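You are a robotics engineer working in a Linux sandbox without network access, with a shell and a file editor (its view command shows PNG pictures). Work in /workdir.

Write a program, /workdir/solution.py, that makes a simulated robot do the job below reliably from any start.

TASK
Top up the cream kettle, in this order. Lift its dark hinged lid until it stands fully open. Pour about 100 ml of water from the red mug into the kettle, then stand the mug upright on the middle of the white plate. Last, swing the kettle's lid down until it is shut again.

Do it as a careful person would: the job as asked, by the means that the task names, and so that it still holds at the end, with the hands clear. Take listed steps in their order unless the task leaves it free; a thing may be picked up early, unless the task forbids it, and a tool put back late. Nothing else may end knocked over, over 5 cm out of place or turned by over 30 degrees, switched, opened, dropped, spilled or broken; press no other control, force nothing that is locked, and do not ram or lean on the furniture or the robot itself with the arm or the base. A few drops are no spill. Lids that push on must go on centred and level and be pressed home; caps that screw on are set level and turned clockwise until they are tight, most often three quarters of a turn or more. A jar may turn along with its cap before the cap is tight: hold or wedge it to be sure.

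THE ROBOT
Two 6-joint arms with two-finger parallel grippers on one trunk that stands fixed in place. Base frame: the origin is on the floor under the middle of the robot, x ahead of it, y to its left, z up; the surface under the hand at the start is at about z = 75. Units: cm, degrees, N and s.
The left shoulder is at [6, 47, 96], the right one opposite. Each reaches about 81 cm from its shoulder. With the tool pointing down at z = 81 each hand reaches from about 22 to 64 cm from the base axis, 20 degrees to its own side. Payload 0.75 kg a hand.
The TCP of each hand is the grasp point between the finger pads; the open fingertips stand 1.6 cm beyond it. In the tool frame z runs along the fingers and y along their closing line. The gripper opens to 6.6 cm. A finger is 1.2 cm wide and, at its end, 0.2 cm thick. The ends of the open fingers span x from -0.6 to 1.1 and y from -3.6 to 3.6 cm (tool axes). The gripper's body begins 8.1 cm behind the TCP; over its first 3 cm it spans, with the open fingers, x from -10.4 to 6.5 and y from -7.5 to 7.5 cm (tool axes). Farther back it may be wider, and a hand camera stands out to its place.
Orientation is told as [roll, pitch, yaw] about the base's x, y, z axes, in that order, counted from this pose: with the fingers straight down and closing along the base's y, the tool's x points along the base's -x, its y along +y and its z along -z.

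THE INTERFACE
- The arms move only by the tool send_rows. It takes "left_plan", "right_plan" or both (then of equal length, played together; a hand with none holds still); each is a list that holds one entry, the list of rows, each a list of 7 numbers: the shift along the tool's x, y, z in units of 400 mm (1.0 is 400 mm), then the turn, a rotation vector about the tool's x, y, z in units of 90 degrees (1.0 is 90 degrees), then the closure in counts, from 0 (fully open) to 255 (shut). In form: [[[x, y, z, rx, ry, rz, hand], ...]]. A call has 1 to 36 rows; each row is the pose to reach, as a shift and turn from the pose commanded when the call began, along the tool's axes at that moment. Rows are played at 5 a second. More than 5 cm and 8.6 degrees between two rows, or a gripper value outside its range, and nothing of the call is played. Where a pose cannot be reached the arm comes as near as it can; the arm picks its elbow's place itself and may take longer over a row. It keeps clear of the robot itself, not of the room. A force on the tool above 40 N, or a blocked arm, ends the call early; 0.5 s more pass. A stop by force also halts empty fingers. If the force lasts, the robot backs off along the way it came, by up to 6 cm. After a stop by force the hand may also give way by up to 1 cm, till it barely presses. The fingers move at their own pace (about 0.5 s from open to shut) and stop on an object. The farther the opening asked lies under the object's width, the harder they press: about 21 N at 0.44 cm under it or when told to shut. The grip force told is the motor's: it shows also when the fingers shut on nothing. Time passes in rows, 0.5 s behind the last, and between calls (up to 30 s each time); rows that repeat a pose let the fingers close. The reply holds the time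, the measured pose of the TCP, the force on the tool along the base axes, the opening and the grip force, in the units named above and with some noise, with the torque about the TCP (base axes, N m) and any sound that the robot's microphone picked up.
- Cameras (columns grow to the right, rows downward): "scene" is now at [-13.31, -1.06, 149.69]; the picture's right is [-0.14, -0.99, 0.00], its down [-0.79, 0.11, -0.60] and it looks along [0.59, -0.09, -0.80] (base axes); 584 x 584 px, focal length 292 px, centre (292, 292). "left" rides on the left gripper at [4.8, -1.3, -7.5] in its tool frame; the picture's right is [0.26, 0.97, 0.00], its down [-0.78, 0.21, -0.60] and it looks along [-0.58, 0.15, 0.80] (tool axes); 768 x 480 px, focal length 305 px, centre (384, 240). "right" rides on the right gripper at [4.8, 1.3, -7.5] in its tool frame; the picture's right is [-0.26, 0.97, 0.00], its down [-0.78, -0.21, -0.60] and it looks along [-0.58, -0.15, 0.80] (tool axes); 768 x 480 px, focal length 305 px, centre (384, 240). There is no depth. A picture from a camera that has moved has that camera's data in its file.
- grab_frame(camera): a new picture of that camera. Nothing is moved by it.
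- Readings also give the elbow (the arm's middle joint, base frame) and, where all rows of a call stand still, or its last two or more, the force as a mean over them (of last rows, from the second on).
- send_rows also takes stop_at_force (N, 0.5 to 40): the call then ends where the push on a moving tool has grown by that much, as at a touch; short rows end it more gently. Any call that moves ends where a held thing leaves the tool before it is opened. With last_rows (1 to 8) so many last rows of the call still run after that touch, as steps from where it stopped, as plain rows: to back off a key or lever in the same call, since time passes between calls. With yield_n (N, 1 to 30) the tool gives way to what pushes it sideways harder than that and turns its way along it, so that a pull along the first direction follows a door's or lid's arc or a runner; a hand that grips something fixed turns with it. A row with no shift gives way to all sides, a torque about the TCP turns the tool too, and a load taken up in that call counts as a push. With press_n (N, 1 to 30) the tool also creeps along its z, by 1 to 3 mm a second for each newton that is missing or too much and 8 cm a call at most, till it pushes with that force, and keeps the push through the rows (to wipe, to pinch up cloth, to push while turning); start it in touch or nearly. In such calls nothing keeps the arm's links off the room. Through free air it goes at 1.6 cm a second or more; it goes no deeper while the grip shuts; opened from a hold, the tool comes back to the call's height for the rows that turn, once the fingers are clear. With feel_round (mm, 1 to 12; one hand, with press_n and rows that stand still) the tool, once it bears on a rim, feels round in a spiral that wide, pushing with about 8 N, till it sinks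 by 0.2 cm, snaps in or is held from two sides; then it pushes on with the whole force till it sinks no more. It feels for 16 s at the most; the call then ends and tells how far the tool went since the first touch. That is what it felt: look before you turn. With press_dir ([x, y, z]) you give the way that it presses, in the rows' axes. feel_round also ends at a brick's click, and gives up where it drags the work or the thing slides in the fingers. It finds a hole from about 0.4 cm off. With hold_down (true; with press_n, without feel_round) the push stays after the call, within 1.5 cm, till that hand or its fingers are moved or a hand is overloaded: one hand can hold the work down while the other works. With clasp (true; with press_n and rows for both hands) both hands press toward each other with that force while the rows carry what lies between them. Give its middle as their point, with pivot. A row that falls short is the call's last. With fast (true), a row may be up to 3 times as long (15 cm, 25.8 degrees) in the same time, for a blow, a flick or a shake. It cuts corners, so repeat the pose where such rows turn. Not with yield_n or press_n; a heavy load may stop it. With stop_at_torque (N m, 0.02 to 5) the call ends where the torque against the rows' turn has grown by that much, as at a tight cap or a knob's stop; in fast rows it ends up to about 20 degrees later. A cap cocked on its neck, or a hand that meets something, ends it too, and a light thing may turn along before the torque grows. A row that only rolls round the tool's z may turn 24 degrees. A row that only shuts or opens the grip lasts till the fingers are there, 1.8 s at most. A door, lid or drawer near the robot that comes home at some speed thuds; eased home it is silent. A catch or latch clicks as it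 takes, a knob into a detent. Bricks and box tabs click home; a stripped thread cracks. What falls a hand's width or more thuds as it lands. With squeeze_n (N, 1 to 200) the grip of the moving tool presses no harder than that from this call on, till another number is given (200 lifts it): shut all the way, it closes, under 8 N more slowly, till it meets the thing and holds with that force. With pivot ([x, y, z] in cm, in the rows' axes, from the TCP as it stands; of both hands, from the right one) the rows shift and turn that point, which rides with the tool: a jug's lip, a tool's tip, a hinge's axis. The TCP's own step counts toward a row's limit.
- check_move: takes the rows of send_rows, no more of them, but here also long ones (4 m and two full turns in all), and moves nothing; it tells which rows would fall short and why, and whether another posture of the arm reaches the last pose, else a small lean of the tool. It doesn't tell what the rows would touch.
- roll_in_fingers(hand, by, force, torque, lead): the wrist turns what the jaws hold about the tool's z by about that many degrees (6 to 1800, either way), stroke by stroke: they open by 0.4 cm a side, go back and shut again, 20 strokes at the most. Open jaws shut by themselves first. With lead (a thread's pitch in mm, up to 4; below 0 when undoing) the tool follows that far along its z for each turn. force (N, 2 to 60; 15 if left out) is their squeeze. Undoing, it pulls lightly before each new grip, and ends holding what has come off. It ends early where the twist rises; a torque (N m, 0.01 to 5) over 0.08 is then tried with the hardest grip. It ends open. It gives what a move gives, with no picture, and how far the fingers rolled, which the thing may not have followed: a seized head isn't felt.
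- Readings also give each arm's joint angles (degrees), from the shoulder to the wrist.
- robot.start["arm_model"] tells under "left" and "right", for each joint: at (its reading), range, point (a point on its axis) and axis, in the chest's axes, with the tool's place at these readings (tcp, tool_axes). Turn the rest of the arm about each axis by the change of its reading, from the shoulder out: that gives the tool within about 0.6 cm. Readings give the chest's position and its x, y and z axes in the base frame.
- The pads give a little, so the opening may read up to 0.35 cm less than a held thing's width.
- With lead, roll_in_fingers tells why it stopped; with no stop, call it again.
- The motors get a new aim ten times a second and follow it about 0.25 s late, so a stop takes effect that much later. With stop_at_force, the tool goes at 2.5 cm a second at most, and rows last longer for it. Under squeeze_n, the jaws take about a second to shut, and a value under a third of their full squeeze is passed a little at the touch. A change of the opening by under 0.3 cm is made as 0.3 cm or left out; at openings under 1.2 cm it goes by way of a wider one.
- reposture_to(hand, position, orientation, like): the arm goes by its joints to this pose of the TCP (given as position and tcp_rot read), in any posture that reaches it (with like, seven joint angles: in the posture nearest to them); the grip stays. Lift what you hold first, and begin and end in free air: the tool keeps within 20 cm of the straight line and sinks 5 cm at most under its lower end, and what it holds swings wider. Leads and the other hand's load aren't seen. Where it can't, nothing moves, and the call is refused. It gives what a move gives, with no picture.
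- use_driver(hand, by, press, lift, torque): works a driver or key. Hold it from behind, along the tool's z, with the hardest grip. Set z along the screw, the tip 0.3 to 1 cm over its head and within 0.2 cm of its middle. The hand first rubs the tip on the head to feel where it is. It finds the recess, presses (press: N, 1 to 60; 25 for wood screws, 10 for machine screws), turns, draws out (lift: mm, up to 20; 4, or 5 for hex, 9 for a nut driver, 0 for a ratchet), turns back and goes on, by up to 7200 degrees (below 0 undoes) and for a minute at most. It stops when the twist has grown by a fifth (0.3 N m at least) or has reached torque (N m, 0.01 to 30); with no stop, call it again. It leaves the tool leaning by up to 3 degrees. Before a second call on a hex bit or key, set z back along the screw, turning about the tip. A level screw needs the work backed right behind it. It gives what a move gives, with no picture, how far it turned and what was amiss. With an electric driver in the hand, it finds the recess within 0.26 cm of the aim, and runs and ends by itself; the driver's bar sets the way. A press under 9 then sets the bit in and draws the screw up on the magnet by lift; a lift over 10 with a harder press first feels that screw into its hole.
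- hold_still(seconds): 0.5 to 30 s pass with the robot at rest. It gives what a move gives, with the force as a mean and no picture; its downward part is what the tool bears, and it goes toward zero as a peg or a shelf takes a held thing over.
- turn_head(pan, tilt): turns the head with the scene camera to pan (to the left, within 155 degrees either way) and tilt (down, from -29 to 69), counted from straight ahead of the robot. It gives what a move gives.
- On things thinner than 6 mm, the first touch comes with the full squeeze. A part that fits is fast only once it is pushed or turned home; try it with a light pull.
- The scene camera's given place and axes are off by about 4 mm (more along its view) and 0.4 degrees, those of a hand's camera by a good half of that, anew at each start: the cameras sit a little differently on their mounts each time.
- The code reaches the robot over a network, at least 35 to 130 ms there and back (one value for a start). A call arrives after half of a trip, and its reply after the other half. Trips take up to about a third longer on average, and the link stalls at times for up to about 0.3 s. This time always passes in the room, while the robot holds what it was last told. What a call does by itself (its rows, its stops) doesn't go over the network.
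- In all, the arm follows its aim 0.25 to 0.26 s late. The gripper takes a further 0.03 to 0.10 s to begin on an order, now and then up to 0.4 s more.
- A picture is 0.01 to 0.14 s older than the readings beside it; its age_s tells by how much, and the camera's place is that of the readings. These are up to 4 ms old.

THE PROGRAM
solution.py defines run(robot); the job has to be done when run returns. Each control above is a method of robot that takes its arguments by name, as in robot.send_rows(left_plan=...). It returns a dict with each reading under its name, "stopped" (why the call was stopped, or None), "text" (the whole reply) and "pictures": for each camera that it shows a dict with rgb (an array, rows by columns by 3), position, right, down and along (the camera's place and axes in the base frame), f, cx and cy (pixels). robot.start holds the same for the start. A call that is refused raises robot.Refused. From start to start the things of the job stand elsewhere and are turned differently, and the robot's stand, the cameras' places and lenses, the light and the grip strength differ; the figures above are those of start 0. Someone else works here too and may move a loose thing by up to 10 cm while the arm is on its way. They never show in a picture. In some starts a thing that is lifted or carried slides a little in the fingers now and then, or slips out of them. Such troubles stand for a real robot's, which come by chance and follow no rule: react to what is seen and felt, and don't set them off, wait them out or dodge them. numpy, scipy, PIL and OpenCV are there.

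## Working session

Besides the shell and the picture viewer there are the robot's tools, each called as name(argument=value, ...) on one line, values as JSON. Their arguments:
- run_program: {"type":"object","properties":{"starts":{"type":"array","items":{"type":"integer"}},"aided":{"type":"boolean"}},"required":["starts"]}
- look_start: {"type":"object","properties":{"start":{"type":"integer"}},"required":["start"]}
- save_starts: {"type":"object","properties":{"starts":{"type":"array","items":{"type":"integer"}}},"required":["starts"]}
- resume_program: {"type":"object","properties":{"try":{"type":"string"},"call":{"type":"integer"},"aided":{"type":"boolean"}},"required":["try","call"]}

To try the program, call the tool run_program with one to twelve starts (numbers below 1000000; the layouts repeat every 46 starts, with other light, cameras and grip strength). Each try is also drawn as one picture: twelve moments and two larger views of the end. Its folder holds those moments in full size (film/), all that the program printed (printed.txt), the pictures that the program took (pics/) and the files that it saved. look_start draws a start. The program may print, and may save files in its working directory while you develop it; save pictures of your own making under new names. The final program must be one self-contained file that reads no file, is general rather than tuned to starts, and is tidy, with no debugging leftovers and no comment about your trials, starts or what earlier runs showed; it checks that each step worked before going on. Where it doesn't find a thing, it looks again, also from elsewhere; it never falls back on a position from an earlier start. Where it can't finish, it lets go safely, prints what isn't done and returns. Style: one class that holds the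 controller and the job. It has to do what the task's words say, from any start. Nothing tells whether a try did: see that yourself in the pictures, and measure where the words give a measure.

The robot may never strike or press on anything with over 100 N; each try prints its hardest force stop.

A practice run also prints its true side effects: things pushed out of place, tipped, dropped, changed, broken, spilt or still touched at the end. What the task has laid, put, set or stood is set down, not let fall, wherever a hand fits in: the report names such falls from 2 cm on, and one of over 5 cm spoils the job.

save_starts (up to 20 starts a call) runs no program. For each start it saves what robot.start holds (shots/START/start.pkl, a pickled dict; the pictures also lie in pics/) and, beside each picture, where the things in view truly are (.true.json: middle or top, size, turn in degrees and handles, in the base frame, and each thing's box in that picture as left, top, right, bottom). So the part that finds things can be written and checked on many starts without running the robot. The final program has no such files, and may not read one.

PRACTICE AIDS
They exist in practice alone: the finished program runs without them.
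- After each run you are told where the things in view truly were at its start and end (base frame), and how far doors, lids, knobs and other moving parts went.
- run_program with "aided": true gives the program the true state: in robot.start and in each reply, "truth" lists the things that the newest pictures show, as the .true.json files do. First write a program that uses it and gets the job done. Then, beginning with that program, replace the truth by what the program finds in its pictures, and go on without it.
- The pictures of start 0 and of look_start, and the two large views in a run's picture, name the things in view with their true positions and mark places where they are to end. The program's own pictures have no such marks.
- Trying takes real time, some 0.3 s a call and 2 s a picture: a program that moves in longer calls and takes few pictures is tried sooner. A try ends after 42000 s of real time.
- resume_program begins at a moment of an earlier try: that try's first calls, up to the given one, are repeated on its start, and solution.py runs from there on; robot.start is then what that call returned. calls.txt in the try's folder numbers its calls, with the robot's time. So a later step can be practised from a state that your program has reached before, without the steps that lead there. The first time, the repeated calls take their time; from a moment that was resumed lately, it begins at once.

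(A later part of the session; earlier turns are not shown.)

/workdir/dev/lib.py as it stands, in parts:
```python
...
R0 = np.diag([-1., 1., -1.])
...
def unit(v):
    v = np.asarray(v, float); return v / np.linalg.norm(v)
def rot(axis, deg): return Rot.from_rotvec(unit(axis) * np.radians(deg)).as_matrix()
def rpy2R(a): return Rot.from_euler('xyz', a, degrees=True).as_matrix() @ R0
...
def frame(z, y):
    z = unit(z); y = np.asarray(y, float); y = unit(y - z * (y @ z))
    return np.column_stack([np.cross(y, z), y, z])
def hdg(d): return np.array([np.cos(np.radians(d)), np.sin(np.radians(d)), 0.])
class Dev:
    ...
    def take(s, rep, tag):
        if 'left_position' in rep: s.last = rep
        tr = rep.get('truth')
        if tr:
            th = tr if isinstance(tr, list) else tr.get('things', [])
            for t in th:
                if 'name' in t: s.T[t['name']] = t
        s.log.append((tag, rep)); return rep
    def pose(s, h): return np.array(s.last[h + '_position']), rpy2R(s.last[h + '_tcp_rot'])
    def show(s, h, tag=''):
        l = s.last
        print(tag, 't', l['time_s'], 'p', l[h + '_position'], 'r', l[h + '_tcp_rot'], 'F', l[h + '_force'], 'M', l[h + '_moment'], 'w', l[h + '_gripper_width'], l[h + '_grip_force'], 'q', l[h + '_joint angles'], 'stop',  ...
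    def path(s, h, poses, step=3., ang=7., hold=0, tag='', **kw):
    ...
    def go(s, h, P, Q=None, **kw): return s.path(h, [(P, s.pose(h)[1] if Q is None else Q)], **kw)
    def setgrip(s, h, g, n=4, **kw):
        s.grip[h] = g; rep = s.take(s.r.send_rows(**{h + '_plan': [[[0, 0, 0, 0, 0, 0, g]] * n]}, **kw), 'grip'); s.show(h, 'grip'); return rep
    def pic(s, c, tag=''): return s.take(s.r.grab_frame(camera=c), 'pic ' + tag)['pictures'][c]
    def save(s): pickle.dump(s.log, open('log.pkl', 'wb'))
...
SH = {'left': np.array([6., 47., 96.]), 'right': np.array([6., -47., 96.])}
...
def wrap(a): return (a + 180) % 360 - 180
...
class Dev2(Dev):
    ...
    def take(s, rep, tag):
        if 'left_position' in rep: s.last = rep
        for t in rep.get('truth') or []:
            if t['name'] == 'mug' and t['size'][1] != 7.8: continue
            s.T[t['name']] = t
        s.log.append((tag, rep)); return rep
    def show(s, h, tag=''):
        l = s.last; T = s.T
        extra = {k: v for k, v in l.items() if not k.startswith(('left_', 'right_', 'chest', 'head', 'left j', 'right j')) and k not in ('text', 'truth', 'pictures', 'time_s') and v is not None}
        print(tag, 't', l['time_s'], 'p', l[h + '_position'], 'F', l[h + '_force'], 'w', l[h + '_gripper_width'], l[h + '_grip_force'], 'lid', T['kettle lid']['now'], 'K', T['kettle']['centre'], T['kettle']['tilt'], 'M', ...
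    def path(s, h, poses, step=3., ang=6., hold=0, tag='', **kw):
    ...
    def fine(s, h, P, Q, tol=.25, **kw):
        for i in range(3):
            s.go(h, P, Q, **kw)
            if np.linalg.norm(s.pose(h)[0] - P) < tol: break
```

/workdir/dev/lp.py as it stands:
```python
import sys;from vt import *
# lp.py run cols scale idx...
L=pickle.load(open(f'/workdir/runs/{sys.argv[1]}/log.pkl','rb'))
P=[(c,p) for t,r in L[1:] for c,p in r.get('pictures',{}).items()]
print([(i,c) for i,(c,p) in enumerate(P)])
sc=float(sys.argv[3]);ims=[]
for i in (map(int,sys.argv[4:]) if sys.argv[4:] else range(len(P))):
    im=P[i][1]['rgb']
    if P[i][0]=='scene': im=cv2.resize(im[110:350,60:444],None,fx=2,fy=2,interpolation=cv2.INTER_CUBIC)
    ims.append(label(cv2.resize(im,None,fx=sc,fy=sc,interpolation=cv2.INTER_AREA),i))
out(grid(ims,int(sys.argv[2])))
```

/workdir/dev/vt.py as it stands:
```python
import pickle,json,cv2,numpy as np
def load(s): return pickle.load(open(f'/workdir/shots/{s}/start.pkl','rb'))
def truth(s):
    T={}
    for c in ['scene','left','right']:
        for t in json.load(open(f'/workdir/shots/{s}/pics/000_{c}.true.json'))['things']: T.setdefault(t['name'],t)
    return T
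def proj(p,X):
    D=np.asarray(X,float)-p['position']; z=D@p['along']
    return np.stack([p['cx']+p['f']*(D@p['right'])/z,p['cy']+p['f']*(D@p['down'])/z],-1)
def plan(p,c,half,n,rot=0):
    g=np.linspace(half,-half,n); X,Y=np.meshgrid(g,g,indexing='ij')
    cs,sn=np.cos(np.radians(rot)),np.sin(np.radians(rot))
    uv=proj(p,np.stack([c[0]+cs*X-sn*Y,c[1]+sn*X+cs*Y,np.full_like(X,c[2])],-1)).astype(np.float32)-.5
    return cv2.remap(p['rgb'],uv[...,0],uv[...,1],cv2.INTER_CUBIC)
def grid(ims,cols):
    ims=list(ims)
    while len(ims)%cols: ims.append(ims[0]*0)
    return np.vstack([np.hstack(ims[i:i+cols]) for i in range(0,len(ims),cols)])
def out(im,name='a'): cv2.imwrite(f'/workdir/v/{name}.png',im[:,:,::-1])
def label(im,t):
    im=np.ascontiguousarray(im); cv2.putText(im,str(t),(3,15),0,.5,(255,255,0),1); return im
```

View /workdir/v/a.png

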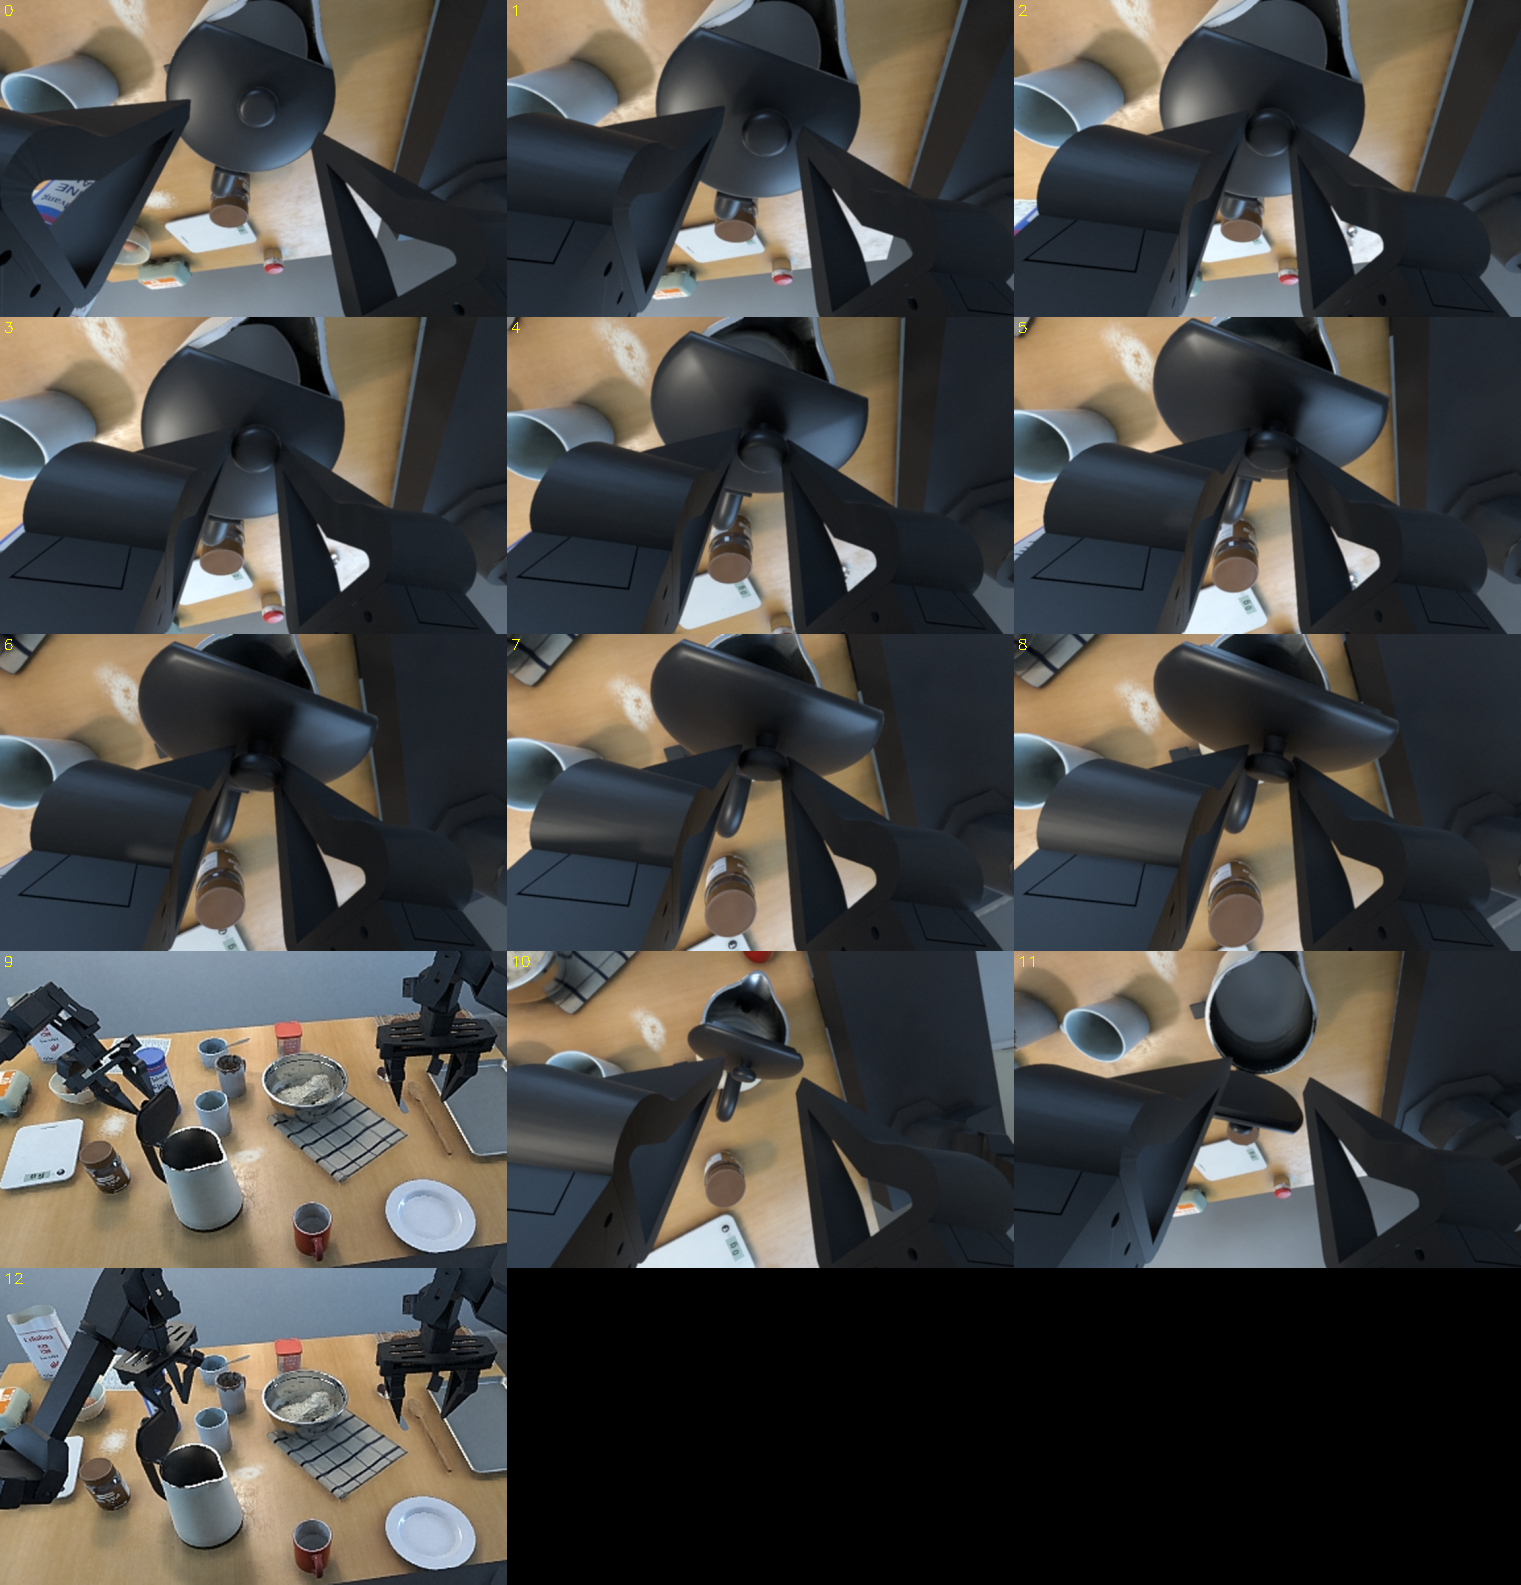

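```bash
cd /workdir/dev; cat > e4.py <<'E'
def run(robot):
    d = Dev2(robot)
    try:
        m = np.array(d.T['mug']['centre']); m[2] = 84.5
        d.go('left', [30, 30, 115], R0)
        d.go('right', [22, -8, 120], R0)
        d.take(robot.turn_head(pan=-12, tilt=30), 'head')
        X = np.array([1., 0, 0]); v = unit([35, -7, -20]); z = unit(np.cross(Z, v)); up = np.cross(v, z)
        P = np.array([12., 4., 132.])
        for y in (up, v, -up):
            R = frame(z, y)
            d.go('right', P, R); d.pic('scene')
        d.setgrip('right', 255); d.pic('scene'); d.pic('right')
        d.go('right', P, frame(z, v)); d.pic('scene')
        d.go('right', [28, -12, 112], R0); d.setgrip('right', 0)
        d.take(robot.turn_head(pan=-8, tilt=55), 'head')
        R = frame(-Z, hdg(80))
        for off in ([0, 0, 8], [0, 0, 3], [2, 0, 3], [0, 3, 3], [0, -3, 3], [-2, 0, 3]):
            d.go('right', m + off, R); d.pic('right')
        G = m - 3.7 * hdg(80)
        d.setgrip('right', 130)
        d.fine('right', G + [0, 0, 3], R); d.pic('right')
        d.fine('right', G - [0, 0, 1], R, step=1); d.pic('right')
        d.setgrip('right', 255, 6); d.pic('right')
        d.go('right', G + [0, 0, 6], R, step=1); d.pic('right'); d.pic('scene')
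        for ax in (R[:, 1], R[:, 0]):
            for a in (20, 40, -20, -40, 0):
                d.go('right', G + [0, 0, 8], rot(ax, a) @ R, ang=4, tag=str(a))
                if abs(a) == 40: d.take(robot.hold_still(seconds=5), 'hold'); d.show('right'); d.pic('right')
        for z in (2, 0, -.5, -1, -1.5):
            d.go('right', G + [0, 0, z], R, step=1)
        d.setgrip('right', 130); d.go('right', G + [0, 0, 8], R)
    finally:
        d.save()
E
cat lib.py e4.py > ../solution.py
```

```text
(no output)
```

run_program(starts=[0], aided=true)

```text
start 0: the program crashed; ended at 2 s after 1 calls; force stops 0; side effects: none; picture: runs/006_start0/film.png
truly, at the start (base frame, cm): kettle lid middle [41.9, 14.1, 94.9], turned to -0.0 degrees (shut 0.0, open 82.0); mug middle [26.6, -8.6, 79.7], turned -177.0 degrees; kettle middle [43.5, 16.4, 84.8], turned 57.0 degrees; side plate middle [30.5, -35.9, 76.1], turned 103.0 degrees
truly, at the end (base frame, cm): kettle lid middle [41.9, 14.1, 94.9], turned to -0.0 degrees (shut 0.0, open 82.0); mug middle [26.6, -8.6, 79.7], turned -177.0 degrees; kettle middle [43.5, 16.4, 84.8], turned 57.0 degrees; side plate middle [30.5, -35.9, 76.1], turned 103.0 degrees; lid middle [52.0, 37.0, 85.3], turned -80.0 degrees; choc spread jar middle [52.0, 37.0, 80.5], turned -80.0 degrees
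truly, parts that move: kettle lid turns from 0 (shut) to 82 (open) degrees: -0 at the start, -0 to -0 on the way, -0 at the end
 err [0.09 0.27 0.23] t 1.8 p [30.09, 30.27, 115.23] F [10.2, -6.9, 10.1] w 6.59 0.0 lid -0.0 K [43.5, 16.4, 84.8] 0 M [26.6, -8.6, 79.7] 0 {}
Traceback (most recent call last):
  File "solution.py", line 123, in run
    d.go('right', [22, -8, 120], R0)
    ~~~~^^^^^^^^^^^^^^^^^^^^^^^^^^^^
  File "solution.py", line 49, in go
    def go(s, h, P, Q=None, **kw): return s.path(h, [(P, s.pose(h)[1] if Q is None else Q)], **kw)
                                          ~~~~~~^^^^^^^^^^^^^^^^^^^^^^^^^^^^^^^^^^^^^^^^^^^^^^^^^^
  File "solution.py", line 103, in path
    qn = ik(h, P, Q); lag = np.clip(lag + np.clip(6 * (qn[1] - q[1]), -2.2, 2.2), -1.1, 1.1); q = qn
                                                       ~~^^^
TypeError: 'NoneType' object is not subscriptable
```

```bash
cd /workdir/dev; python3 - <<'E'
s=open('e4.py').read()
s=s.replace("        d.go('right', [22, -8, 120], R0)\n","")
s=s.replace("v = unit([35, -7, -20]); z = unit(np.cross(Z, v)); up = np.cross(v, z)","v = unit([25, 0, -18]); z = unit(np.cross(Z, v)); up = np.cross(v, z); z = unit(z - .6 * up); up = np.cross(v, z)")
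s=s.replace("[12., 4., 132.]","[10., 7., 126.]").replace("pan=-12, tilt=30","pan=0, tilt=35").replace("for y in (up, v, -up):","for y in (up, -v, -up):").replace("frame(z, v))","frame(z, -v))")
open('e4.py','w').write(s)
E
cat lib.py e4.py > ../solution.py
```

```text
(no output)
```

run_program(starts=[0], aided=true)

```text
start 0: the program ran to its end; ended at 98 s after 65 calls; force stops 2, the hardest at 56 N; side effects: spilled 8 ml or g; something was spilt; picture: runs/007_start0/film.png
truly, at the start (base frame, cm): kettle lid middle [41.9, 14.1, 94.9], turned to -0.0 degrees (shut 0.0, open 82.0); mug middle [26.6, -8.6, 79.7], turned -177.0 degrees; kettle middle [43.5, 16.4, 84.8], turned 57.0 degrees; side plate middle [30.5, -35.9, 76.1], turned 103.0 degrees
truly, at the end (base frame, cm): kettle lid middle [41.9, 14.1, 94.9], turned to -0.0 degrees (shut 0.0, open 82.0); mug middle [25.1, -15.7, 79.7], turned 142.0 degrees; kettle middle [43.5, 16.4, 84.8], turned 57.0 degrees; side plate middle [30.5, -35.9, 76.1], turned 103.0 degrees; lid middle [52.0, 37.0, 85.3], turned -80.0 degrees; checked tea towel middle [62.9, -20.7, 75.2], its own corners [[57.0, -39.5, 75.1], [56.9, -39.4, 75.3], [82.4, -23.5, 75.3], [82.5, -23.6, 75.1]], 51% lying open; choc spread jar middle [52.0, 37.0, 80.5], turned -80.0 degrees
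truly, parts that move: kettle lid turns from 0 (shut) to 82 (open) degrees: -0 at the start, -0 to -0 on the way, -0 at the end; kettle switch turns from 0 (shut) to 14 (open) degrees: -0 at the start, -0 to -0 on the way, -0 at the end
 -18.1, -6.5] w 0.42 21.4 lid -0.0 K [43.5, 16.4, 84.8] 0 M [24.3, -16.7, 89.2] 23 {'stops so far': '2, the hardest at 56 N'}
40 err [ 0.05  0.13 -0.09] t 70.1 p [26.01, -12.11, 92.41] F [-8.6, -22.0, -5.9] w 0.44 20.7 lid -0.0 K [43.5, 16.4, 84.8] 0 M [24.0, -17.4, 90.9] 42 {'stops so far': '2, the hardest at 56 N'}
 t 75.7 p [26.02, -12.12, 92.43] F [-9.4, -21.4, -7.6] w 0.44 21.0 lid -0.0 K [43.5, 16.4, 84.8] 0 M [24.0, -17.4, 90.9] 42 {'stops so far': '2, the hardest at 56 N'}
-20 err [-0.07  0.14  0.14] t 79.5 p [25.89, -12.1, 92.64] F [9.5, 16.0, -5.5] w 0.42 21.6 lid -0.0 K [43.5, 16.4, 84.8] 0 M [24.4, -13.4, 86.9] 19 {'stops so far': '2, the hardest at 56 N'}
-40 err [-0.22  0.05  0.13] t 81.3 p [25.74, -12.19, 92.63] F [10.3, 13.8, -6.4] w 0.42 21.0 lid -0.0 K [43.5, 16.4, 84.8] 0 M [24.1, -11.0, 86.9] 39 {'stops so far': '2, the hardest at 56 N'}
 t 86.9 p [25.74, -12.18, 92.65] F [10.6, 14.4, -6.4] w 0.42 21.5 lid -0.0 K [43.5, 16.4, 84.8] 0 M [24.1, -11.0, 86.9] 39 {'stops so far': '2, the hardest at 56 N'}
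0 err [ 0.32 -0.42 -0.11] t 89.7 p [26.28, -12.66, 92.39] F [-7.4, -15.3, -7.1] w 0.42 21.1 lid -0.0 K [43.5, 16.4, 84.8] 0 M [24.5, -15.8, 87.6] 9 {'stops so far': '2, the hardest at 56 N'}
 err [-0.01  0.33  0.47] t 91.4 p [25.95, -11.91, 86.97] F [1.6, 2.3, 3.2] w 0.42 21.6 lid -0.0 K [43.5, 16.4, 84.8] 0 M [24.3, -15.0, 82.1] 9 {'stops so far': '2, the hardest at 56 N'}
 err [0.   0.23 0.19] t 92.7 p [25.96, -12.01, 84.69] F [1.8, 2.3, 6.1] w 0.42 21.6 lid -0.0 K [43.5, 16.4, 84.8] 0 M [24.2, -15.2, 79.9] 9 {'stops so far': '2, the hardest at 56 N'}
 err [0.15 0.24 0.65] t 93.5 p [26.11, -12.0, 84.65] F [2.8, 2.6, 14.8] w 0.42 21.0 lid -0.0 K [43.5, 16.4, 84.8] 0 M [24.3, -15.2, 79.9] 8 {'stops so far': '2, the hardest at 56 N'}
 err [0.5  0.29 0.92] t 94.4 p [26.46, -11.95, 84.42] F [1.6, -2.1, 23.2] w 0.44 20.9 lid -0.0 K [43.5, 16.4, 84.8] 0 M [24.5, -15.1, 79.9] 7 {'stops so far': '2, the hardest at 56 N'}
 err [0.48 0.23 0.66] t 95.4 p [26.44, -12.01, 83.66] F [7.0, 2.8, 30.0] w 0.46 21.2 lid -0.0 K [43.5, 16.4, 84.8] 0 M [24.5, -15.1, 79.9] 6 {'stops so far': '2, the hardest at 56 N'}
grip t 96.9 p [25.39, -12.81, 81.47] F [2.0, 2.4, 5.1] w 3.25 0.1 lid -0.0 K [43.5, 16.4, 84.8] 0 M [25.1, -15.7, 79.7] 0 {'stops so far': '2, the hardest at 56 N'}
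 err [-0.15 -0.37 -0.57] t 98.3 p [25.81, -12.61, 91.93] F [-1.3, 0.3, -9.7] w 3.25 0.0 lid -0.0 K [43.5, 16.4, 84.8] 0 M [25.1, -15.7, 79.7] 0 {'stops so far': '2, the hardest at 56 N'}
```

```bash
cd /workdir; sed -e 's/lid.*M \[/M [/' -e "s/'stops so far'.*N'//" runs/007_start0/printed.txt | head -36; cd dev; python3 lp.py 007_start0 3 0.66 2 4 6 7 12 13 14 15 16 17 19 20
```

```text
 err [0.16 0.22 0.27] t 1.8 p [30.16, 30.22, 115.27] F [10.4, -7.0, 10.1] w 6.59 0.0 M [26.6, -8.6, 79.7] 0 {}
 err [ 0.07  0.23 -0.26] t 6.1 p [10.07, 7.23, 125.74] F [6.2, 21.5, 13.8] w 6.59 0.1 M [26.6, -8.6, 79.7] 0 {}
 err [-0.23 -0.17 -0.02] t 9.7 p [9.77, 6.83, 125.98] F [2.2, 13.7, 3.9] w 6.59 0.0 M [26.6, -8.6, 79.7] 0 {}
 err [-0.02 -0.25  0.32] t 13.5 p [9.98, 6.75, 126.32] F [-2.3, -8.8, -4.8] w 6.59 0.1 M [26.6, -8.6, 79.7] 0 {}
grip t 15.3 p [9.93, 6.75, 126.35] F [-1.9, -7.5, -2.9] w 0.0 16.7 M [26.6, -8.6, 79.7] 0 {}
 err [-0.01  0.05 -0.07] t 19.2 p [9.99, 7.05, 125.93] F [-3.0, -8.3, -4.2] w 0.0 15.9 M [26.6, -8.6, 79.7] 0 {}
 err [-0.23  0.18 -0.34] t 23.0 p [27.77, -11.82, 111.66] F [-10.7, -16.5, -12.5] w 0.0 16.6 M [26.6, -8.6, 79.7] 0 {}
grip t 24.8 p [27.87, -11.86, 111.65] F [-12.3, -16.7, -13.8] w 6.59 0.1 M [26.6, -8.6, 79.7] 0 {}
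 err [ 0.28 -0.58  0.51] t 28.0 p [26.88, -9.18, 93.01] F [1.6, 2.2, 5.9] w 6.59 0.1 M [26.6, -8.6, 79.7] 0 {}
 err [-0.05  0.27  0.02] t 29.0 p [26.55, -8.33, 87.52] F [2.3, 2.7, 6.7] w 6.59 0.1 M [26.6, -8.6, 79.7] 0 {}
 err [-0.45 -0.03 -0.61] t 29.9 p [28.15, -8.63, 86.89] F [-9.2, -15.2, -0.5] w 6.59 0.1 M [26.6, -8.6, 79.7] 0 {}
 err [ 0.26 -0.29 -0.53] t 30.9 p [26.86, -5.89, 86.97] F [-7.8, -16.7, 0.1] w 6.59 0.1 M [26.6, -8.6, 79.7] 0 {}
 err [-0.33  0.77  0.23] t 31.9 p [26.27, -10.83, 87.73] F [6.6, 16.0, -0.4] w 6.59 0.0 M [26.5, -10.4, 80.5] 20 {}
 err [ 0.22 -0.49 -0.61] t 32.9 p [24.82, -9.09, 86.89] F [-7.1, -13.5, 1.7] w 6.59 0.1 M [26.0, -9.6, 80.1] 12 {}
grip t 34.5 p [24.77, -8.96, 86.93] F [-6.6, -10.3, 1.2] w 3.21 0.9 M [25.8, -10.5, 80.3] 21 {}
 err [-0.01  0.11  0.12] t 35.4 p [25.95, -12.13, 87.62] F [8.3, 15.6, -2.4] w 3.19 0.0 M [26.2, -12.1, 80.5] 37 {}
 err [0.02 0.48 4.27] t 36.8 p [25.98, -11.76, 87.77] F [-0.6, -1.8, 1.9] w 3.21 0.1 M [26.0, -12.8, 80.3] 44 {'stopped': 'stopped in row 4 (right hand): the force on the tool passed its limit at 54 N (the readings are from after the stop); the commanded pose is now the measured one', , 'stopped in row 4 (right hand)': 'the force on the tool passed its limit at 54 N (the readings are from after the stop); the commanded pose is now the measured one'}
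 err [0.15 1.37 4.54] t 38.2 p [26.11, -10.87, 88.04] F [1.5, 4.2, 0.8] w 3.21 0.2 M [26.1, -12.3, 80.4] 39 {'stopped': 'stopped in row 5 (right hand): the force on the tool passed its limit at 56 N (the readings are from after the stop); the commanded pose is now the measured one', , 'stopped in row 5 (right hand)': 'the force on the tool passed its limit at 56 N (the readings are from after the stop); the commanded pose is now the measured one'}
 err [0.14 0.65 2.02] t 40.3 p [26.1, -11.59, 85.52] F [-2.5, -0.9, 22.4] w 3.38 6.0 M [26.0, -12.6, 80.3] 44 {}
grip t 42.1 p [25.99, -11.43, 85.55] F [-1.7, 2.1, 25.7] w 3.02 20.1 M [26.0, -12.4, 80.4] 43 {}
 err [-0.1  -1.12 -2.31] t 43.9 p [25.86, -13.36, 88.19] F [0.8, -0.3, -14.9] w 0.46 21.4 M [24.4, -16.8, 83.4] 13 {}
20 err [-0.12  0.09  0.04] t 45.8 p [25.84, -12.15, 92.54] F [-11.3, -14.0, -5.9] w 0.46 21.1 M [22.8, -15.0, 88.4] 7 {}
40 err [0.12 0.01 0.07] t 47.5 p [26.08, -12.23, 92.57] F [-13.9, -12.8, -4.5] w 0.46 21.4 M [21.8, -14.9, 89.7] 27 {}
 t 53.1 p [26.07, -12.22, 92.58] F [-14.4, -12.5, -5.0] w 0.46 20.7 M [21.8, -14.8, 89.7] 27 {}
-20 err [0.13 0.05 0.33] t 56.7 p [26.09, -12.19, 92.83] F [8.4, 18.2, -6.3] w 0.44 21.1 M [26.4, -15.6, 87.8] 32 {}
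-40 err [0.03 0.21 0.18] t 58.4 p [25.99, -12.03, 92.68] F [2.4, 0.5, 0.9] w 0.42 20.8 M [28.0, -15.7, 88.3] 51 {}
 t 64.0 p [26.04, -12.07, 92.68] F [0.9, 1.6, 1.5] w 0.42 21.4 M [28.0, -15.8, 88.3] 51 {}
0 err [-0.33 -0.39 -0.4 ] t 66.8 p [25.63, -12.63, 92.1] F [-8.9, -14.5, -7.5] w 0.42 20.8 M [24.0, -15.9, 87.3] 11 {}
20 err [0.21 0.05 0.05] t 68.3 p [26.17, -12.19, 92.55] F [-9.0, -18.1, -6.5] w 0.42 21.4 M [24.3, -16.7, 89.2] 23 {}
40 err [ 0.05  0.13 -0.09] t 70.1 p [26.01, -12.11, 92.41] F [-8.6, -22.0, -5.9] w 0.44 20.7 M [24.0, -17.4, 90.9] 42 {}
 t 75.7 p [26.02, -12.12, 92.43] F [-9.4, -21.4, -7.6] w 0.44 21.0 M [24.0, -17.4, 90.9] 42 {}
-20 err [-0.07  0.14  0.14] t 79.5 p [25.89, -12.1, 92.64] F [9.5, 16.0, -5.5] w 0.42 21.6 M [24.4, -13.4, 86.9] 19 {}
-40 err [-0.22  0.05  0.13] t 81.3 p [25.74, -12.19, 92.63] F [10.3, 13.8, -6.4] w 0.42 21.0 M [24.1, -11.0, 86.9] 39 {}
 t 86.9 p [25.74, -12.18, 92.65] F [10.6, 14.4, -6.4] w 0.42 21.5 M [24.1, -11.0, 86.9] 39 {}
0 err [ 0.32 -0.42 -0.11] t 89.7 p [26.28, -12.66, 92.39] F [-7.4, -15.3, -7.1] w 0.42 21.1 M [24.5, -15.8, 87.6] 9 {}
 err [-0.01  0.33  0.47] t 91.4 p [25.95, -11.91, 86.97] F [1.6, 2.3, 3.2] w 0.42 21.6 M [24.3, -15.0, 82.1] 9 {}
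[(0, 'scene'), (1, 'scene'), (2, 'scene'), (3, 'scene'), (4, 'right'), (5, 'scene'), (6, 'right'), (7, 'right'), (8, 'right'), (9, 'right'), (10, 'right'), (11, 'right'), (12, 'right'), (13, 'right'), (14, 'right'), (15, 'right'), (16, 'scene'), (17, 'right'), (18, 'right'), (19, 'right'), (20, 'right')]
```

View /workdir/v/a.png

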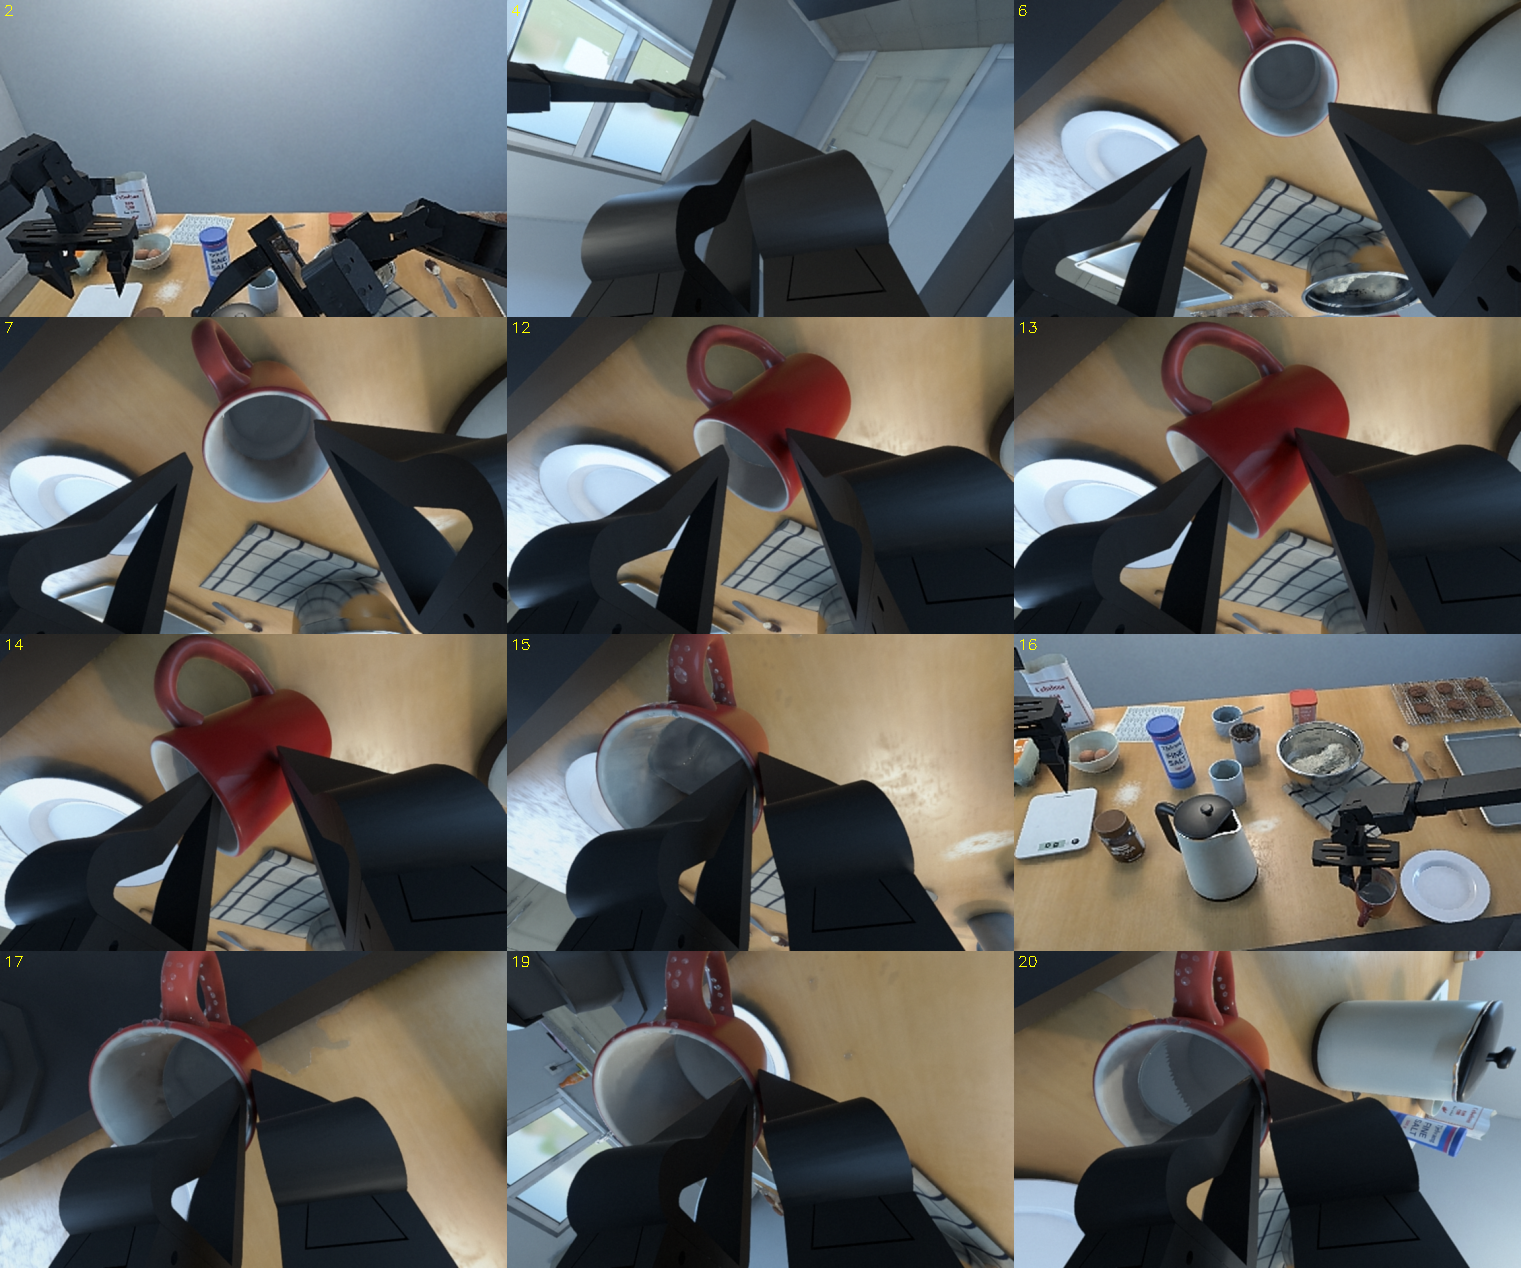

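```bash
cd /workdir/dev; cat >> vt.py <<'E'
def pics(run):
    L=pickle.load(open(f'/workdir/runs/{run}/log.pkl','rb'));P=[];last=L[0][1];T={}
    for i,(t,r) in enumerate(L):
        if 'left_position' in r: last=r
        for th in r.get('truth') or []:
            if th['name']=='mug' and th['size'][1]!=7.8: continue
            T[th['name']]=th
        if i:
            for c,p in r.get('pictures',{}).items(): P.append(dict(p,cam=c,tag=t,last=last,T=dict(T)))
    return P
def plane(p,o,a,b,ra,rb,s):
    A,B=np.meshgrid(np.arange(ra[0],ra[1],1/s),np.arange(rb[0],rb[1],1/s))
    uv=proj(p,o+A[...,None]*a+B[...,None]*b).astype(np.float32)-.5
    im=cv2.remap(p['rgb'],uv[...,0],uv[...,1],cv2.INTER_CUBIC)
    im=(255*(im/255.)**.55).astype(np.uint8)
    st=2 if s<40 else 1
    for x in range(int(ra[0]),int(ra[1]),st):
        cv2.putText(im,str(x),(int((x-ra[0])*s)-5,12),0,.4,(255,255,0),1)
        for y in range(int(rb[0]),int(rb[1]),st):
            cv2.circle(im,(int((x-ra[0])*s),int((y-rb[0])*s)),1,(255,0,0),-1)
            if x==int(ra[0]): cv2.putText(im,str(y),(2,int((y-rb[0])*s)+4),0,.4,(255,255,0),1)
    return im
E
cat > z4.py <<'E'
from vt import *; from lib import *
P=pics('007_start0');ims=[]
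for i in [0,1,3,5]:
    p=P[i];o=np.array(p['last']['right_position']);R=rpy2R(p['last']['right_tcp_rot'])
    print(R.T@(p['position']-o))
    ims.append(plane(p,o,R[:,2],R[:,1] if i in(0,3) else R[:,0],(-26,6),(-12,12),22))
out(grid(ims,2))
E
python3 z4.py
```

```text
[ 33.05655453   3.93941282 -11.31314851]
[ -3.76119184  33.00526842 -10.06944848]
[-32.7751625   -4.07732279 -10.02705152]
[ -3.93076603  33.08132547 -10.50197046]
```

View /workdir/v/a.png

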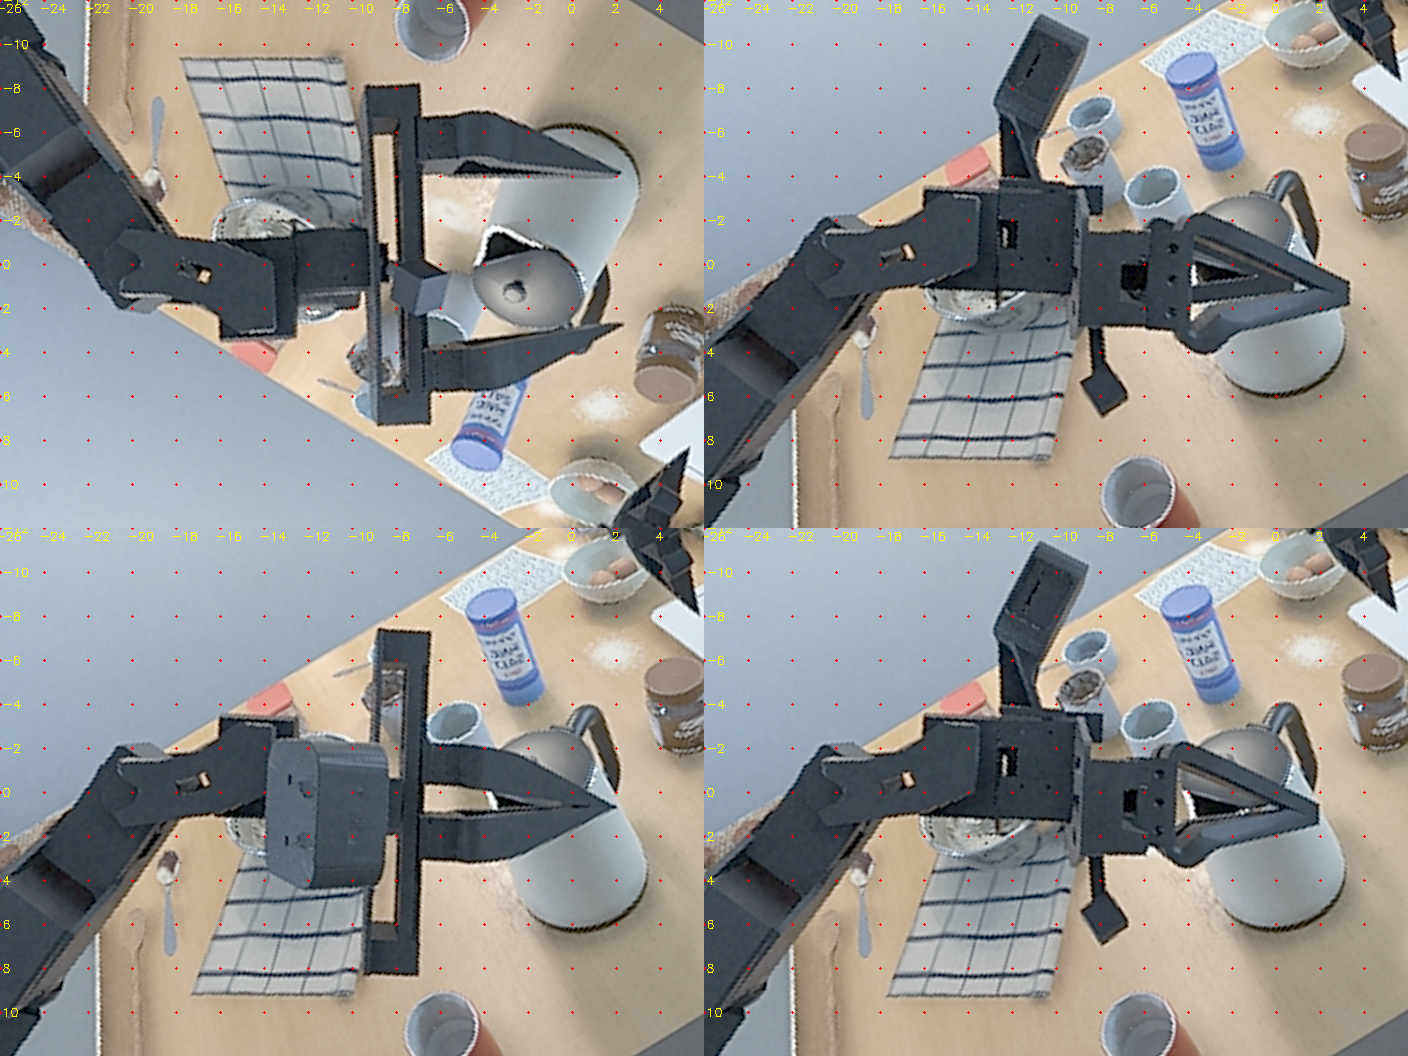

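```bash
cd /workdir/dev; cat > e5.py <<'E'
def run(robot):
    d = Dev2(robot)
    try:
        h = 'right'
        m = np.array(d.T['mug']['centre']); m[2] = 84.5; hy = d.T['mug']['yaw']
        d.go('left', [30, 45, 115], R0)
        a = np.degrees(np.arctan2(m[1] + 47, m[0] - 6))
        ys = [y for y in np.arange(a + 30, a + 250, 10) if 50 < abs(wrap(y - hy)) < 125]
        y = min(ys, key=lambda y: abs(y - a - 180))
        R = frame(-Z, hdg(y))
        d.go(h, d.pose(h)[0] - [0, 3, 5], frame(-Z, hdg((y + 90) / 2)))
        d.path(h, [(m - 4 * R[:, 0] - R[:, 1] + [0, 0, 16], R), (m - 4 * R[:, 0] - R[:, 1] + [0, 0, 10], R)]); d.pic(h)
        m = np.array(d.T['mug']['centre']); m[2] = 84.5
        d.go(h, m - 2.5 * R[:, 0] - R[:, 1] + [0, 0, 5], R); d.pic(h)
        G = m - 3.7 * hdg(y)
        d.grip[h] = 120
        d.fine(h, G + [0, 0, 5], R); d.pic(h)
        d.fine(h, G - [0, 0, .8], R, step=1); d.pic(h)
        d.setgrip(h, 255, 8, squeeze_n=6); d.setgrip(h, 255, 4, squeeze_n=200); d.pic(h)
        d.go(h, G + [0, 0, 12], R, step=1); d.pic(h)
        P = SH[h] + hdg(35) * 52; P[2] = 97
        R = frame(-Z, hdg(215))
        d.go(h, P, R, step=1.5, ang=4); d.pic(h)
        for t in (30, 45, 55, 60, 65, 70, 75, 80, 85, 100):
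            d.go(h, P, rot(hdg(305), t) @ R, ang=1.5, tag='tilt %d' % t)
            d.take(robot.hold_still(seconds=2), 'hold'); d.show(h); d.pic(h)
        d.pic('scene')
    finally:
        d.save()
    print('.' * 2500)
E
cat lib.py e5.py > ../solution.py
```

```text
(no output)
```

run_program(starts=[0,1,2], aided=true)

```text
start 0: the program ran to its end; ended at 75 s after 51 calls; force stops 0; side effects: mug tipped; spilled 65 ml or g; mug is still touched; something was spilt; picture: runs/008_start0/film.png
truly, at the start (base frame, cm): kettle lid middle [41.9, 14.1, 94.9], turned to -0.0 degrees (shut 0.0, open 82.0); mug middle [26.6, -8.6, 79.7], turned -177.0 degrees; kettle middle [43.5, 16.4, 84.8], turned 57.0 degrees; side plate middle [30.5, -35.9, 76.1], turned 103.0 degrees
truly, at the end (base frame, cm): kettle lid middle [41.9, 14.1, 94.9], turned to -0.0 degrees (shut 0.0, open 82.0); mug middle [51.6, -13.2, 91.9], turned 123.0 degrees; kettle middle [43.5, 16.4, 84.8], turned 57.0 degrees; side plate middle [30.5, -35.9, 76.1], turned 103.0 degrees; checked tea towel middle [62.9, -20.7, 75.1], its own corners [[57.0, -39.5, 75.1], [56.9, -39.4, 75.3], [82.4, -23.5, 75.3], [82.5, -23.6, 75.1]], 51% lying open; steel mixing bowl middle [72.6, -13.5, 80.2], turned -90.0 degrees; kettle switch middle [52.9, 13.3, 77.2], turned to -0.0 degrees (shut 0.0, open 14.0); lid middle [52.0, 37.0, 85.3], turned -80.0 degrees; mug middle [68.9, 11.3, 79.8], turned -20.0 degrees; wooden spoon middle [63.0, -47.5, 75.8], turned 2.0 degrees; choc spread jar middle [52.0, 37.0, 80.5], turned -80.0 degrees; tablespoon middle [76.0, -40.6, 75.4], turned -174.0 degrees; teaspoon middle [30.0, 65.0, 75.7], turned -90.0 degrees; chocolate-smeared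 mug middle [84.5, 5.8, 79.8], turned -39.0 degrees
truly, parts that move: kettle lid turns from 0 (shut) to 82 (open) degrees: -0 at the start, -0 to -0 on the way, -0 at the end; kettle switch turns from 0 (shut) to 14 (open) degrees: -0 at the start, -0 to -0 on the way, -0 at the end
..............................................................................................................................................................................................................................................................................................................................................................................................................................................................................................................................................................................................................................................................................................................................................................................................................................................................................................................................................................................................................................................................................................................................................................................................................................................................................................................................................................................................................................................................................................................................................................................................................................................................................................................................................................................................................................................................................................................................................................................................................................................................................................................................................................................................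.....................................................................................................................................................................................................................................................................................................................................................................................................

start 1: the program ran to its end; ended at 78 s after 52 calls; force stops 1, the hardest at 41 N; side effects: none; picture: runs/008_start1/film.png
truly, at the start (base frame, cm): kettle lid middle [44.7, 11.1, 94.9], turned to -0.0 degrees (shut 0.0, open 82.0); mug middle [33.0, -14.5, 79.7], turned -7.0 degrees; kettle middle [47.1, 9.6, 84.8], turned -31.0 degrees; side plate middle [33.6, -40.1, 76.1], turned -79.0 degrees; kettle switch middle [44.3, 0.1, 77.2], turned to -0.0 degrees (shut 0.0, open 14.0)
truly, at the end (base frame, cm): kettle lid middle [44.7, 11.1, 94.9], turned to -0.0 degrees (shut 0.0, open 82.0); mug middle [33.3, -14.6, 79.7], turned -7.0 degrees; kettle middle [47.1, 9.6, 84.8], turned -31.0 degrees; side plate middle [33.6, -40.1, 76.1], turned -79.0 degrees; kettle switch middle [44.3, 0.1, 77.2], turned to -0.0 degrees (shut 0.0, open 14.0); checked tea towel middle [67.9, -25.7, 75.2], its own corners [[62.0, -44.5, 75.1], [61.9, -44.4, 75.3], [87.4, -28.5, 75.3], [87.4, -28.6, 75.1]], 51% lying open; steel mixing bowl middle [77.6, -18.5, 80.2], turned -90.0 degrees; mug middle [73.9, 6.3, 79.8], turned -20.0 degrees; teaspoon middle [35.0, 60.0, 75.7], turned -90.0 degrees; lid middle [57.0, 32.0, 85.3], turned -80.0 degrees; wooden spoon middle [68.0, -52.5, 75.8], turned 2.0 degrees
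truly, parts that move: kettle lid turns from 0 (shut) to 82 (open) degrees: -0 at the start, -0 to -0 on the way, -0 at the end; kettle switch turns from 0 (shut) to 14 (open) degrees: -0 at the start, -0 to -0 on the way, -0 at the end
..................................................................................................................................................................................................................................................................................................................................................................................................................................................................................................................................................................................................................................................................................................................................................................................................................................................................................................................................................................................................................................................................................................................................................................................................................................................................................................................................................................................................................................................................................................................................................................................................................................................................................................................................................................................................................................................................................................................................................................................................................................................................................................................................................................................................................................................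.................................................................................................................................................................................................................................................................................................................................................

start 2: the program ran to its end; ended at 75 s after 52 calls; force stops 1, the hardest at 40 N; side effects: mug tipped; spilled 105 ml or g; mug is still touched; something was spilt; picture: runs/008_start2/film.png
truly, at the start (base frame, cm): kettle lid middle [52.6, 13.5, 94.9], turned to -0.0 degrees (shut 0.0, open 82.0); mug middle [34.5, -7.0, 79.7], turned -60.0 degrees; kettle middle [51.6, 16.1, 84.8], turned 112.0 degrees; side plate middle [31.0, -32.1, 76.1], turned -162.0 degrees; teaspoon middle [35.0, 65.0, 75.7], turned -90.0 degrees
truly, at the end (base frame, cm): kettle lid middle [52.6, 13.5, 94.9], turned to -0.0 degrees (shut 0.0, open 82.0); mug middle [54.0, -16.1, 93.5], turned -53.0 degrees; kettle middle [51.6, 16.1, 84.8], turned 112.0 degrees; side plate middle [31.0, -32.1, 76.1], turned -162.0 degrees; checked tea towel middle [67.9, -20.7, 75.1], its own corners [[62.0, -39.5, 75.1], [61.9, -39.4, 75.3], [87.4, -23.5, 75.3], [87.5, -23.6, 75.1]], 51% lying open; steel mixing bowl middle [77.6, -13.5, 80.2], turned -90.0 degrees; lid middle [57.0, 37.0, 85.3], turned -80.0 degrees; mug middle [73.9, 11.3, 79.8], turned -20.0 degrees; wooden spoon middle [68.0, -47.5, 75.8], turned 2.0 degrees; teaspoon middle [35.0, 65.0, 75.7], turned -90.0 degrees; choc spread jar middle [57.0, 37.0, 80.5], turned -80.0 degrees
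truly, parts that move: kettle lid turns from 0 (shut) to 82 (open) degrees: -0 at the start, -0 to -0 on the way, -0 at the end
...............................................................................................................................................................................................................................................................................................................................................................................................................................................................................................................................................................................................................................................................................................................................................................................................................................................................................................................................................................................................................................................................................................................................................................................................................................................................................................................................................................................................................................................................................................................................................................................................................................................................................................................................................................................................................................................................................................................................................................................................................................................................................................................................................................................................................................................................................................................................................................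....................................................................................................................................................................................................................................
```

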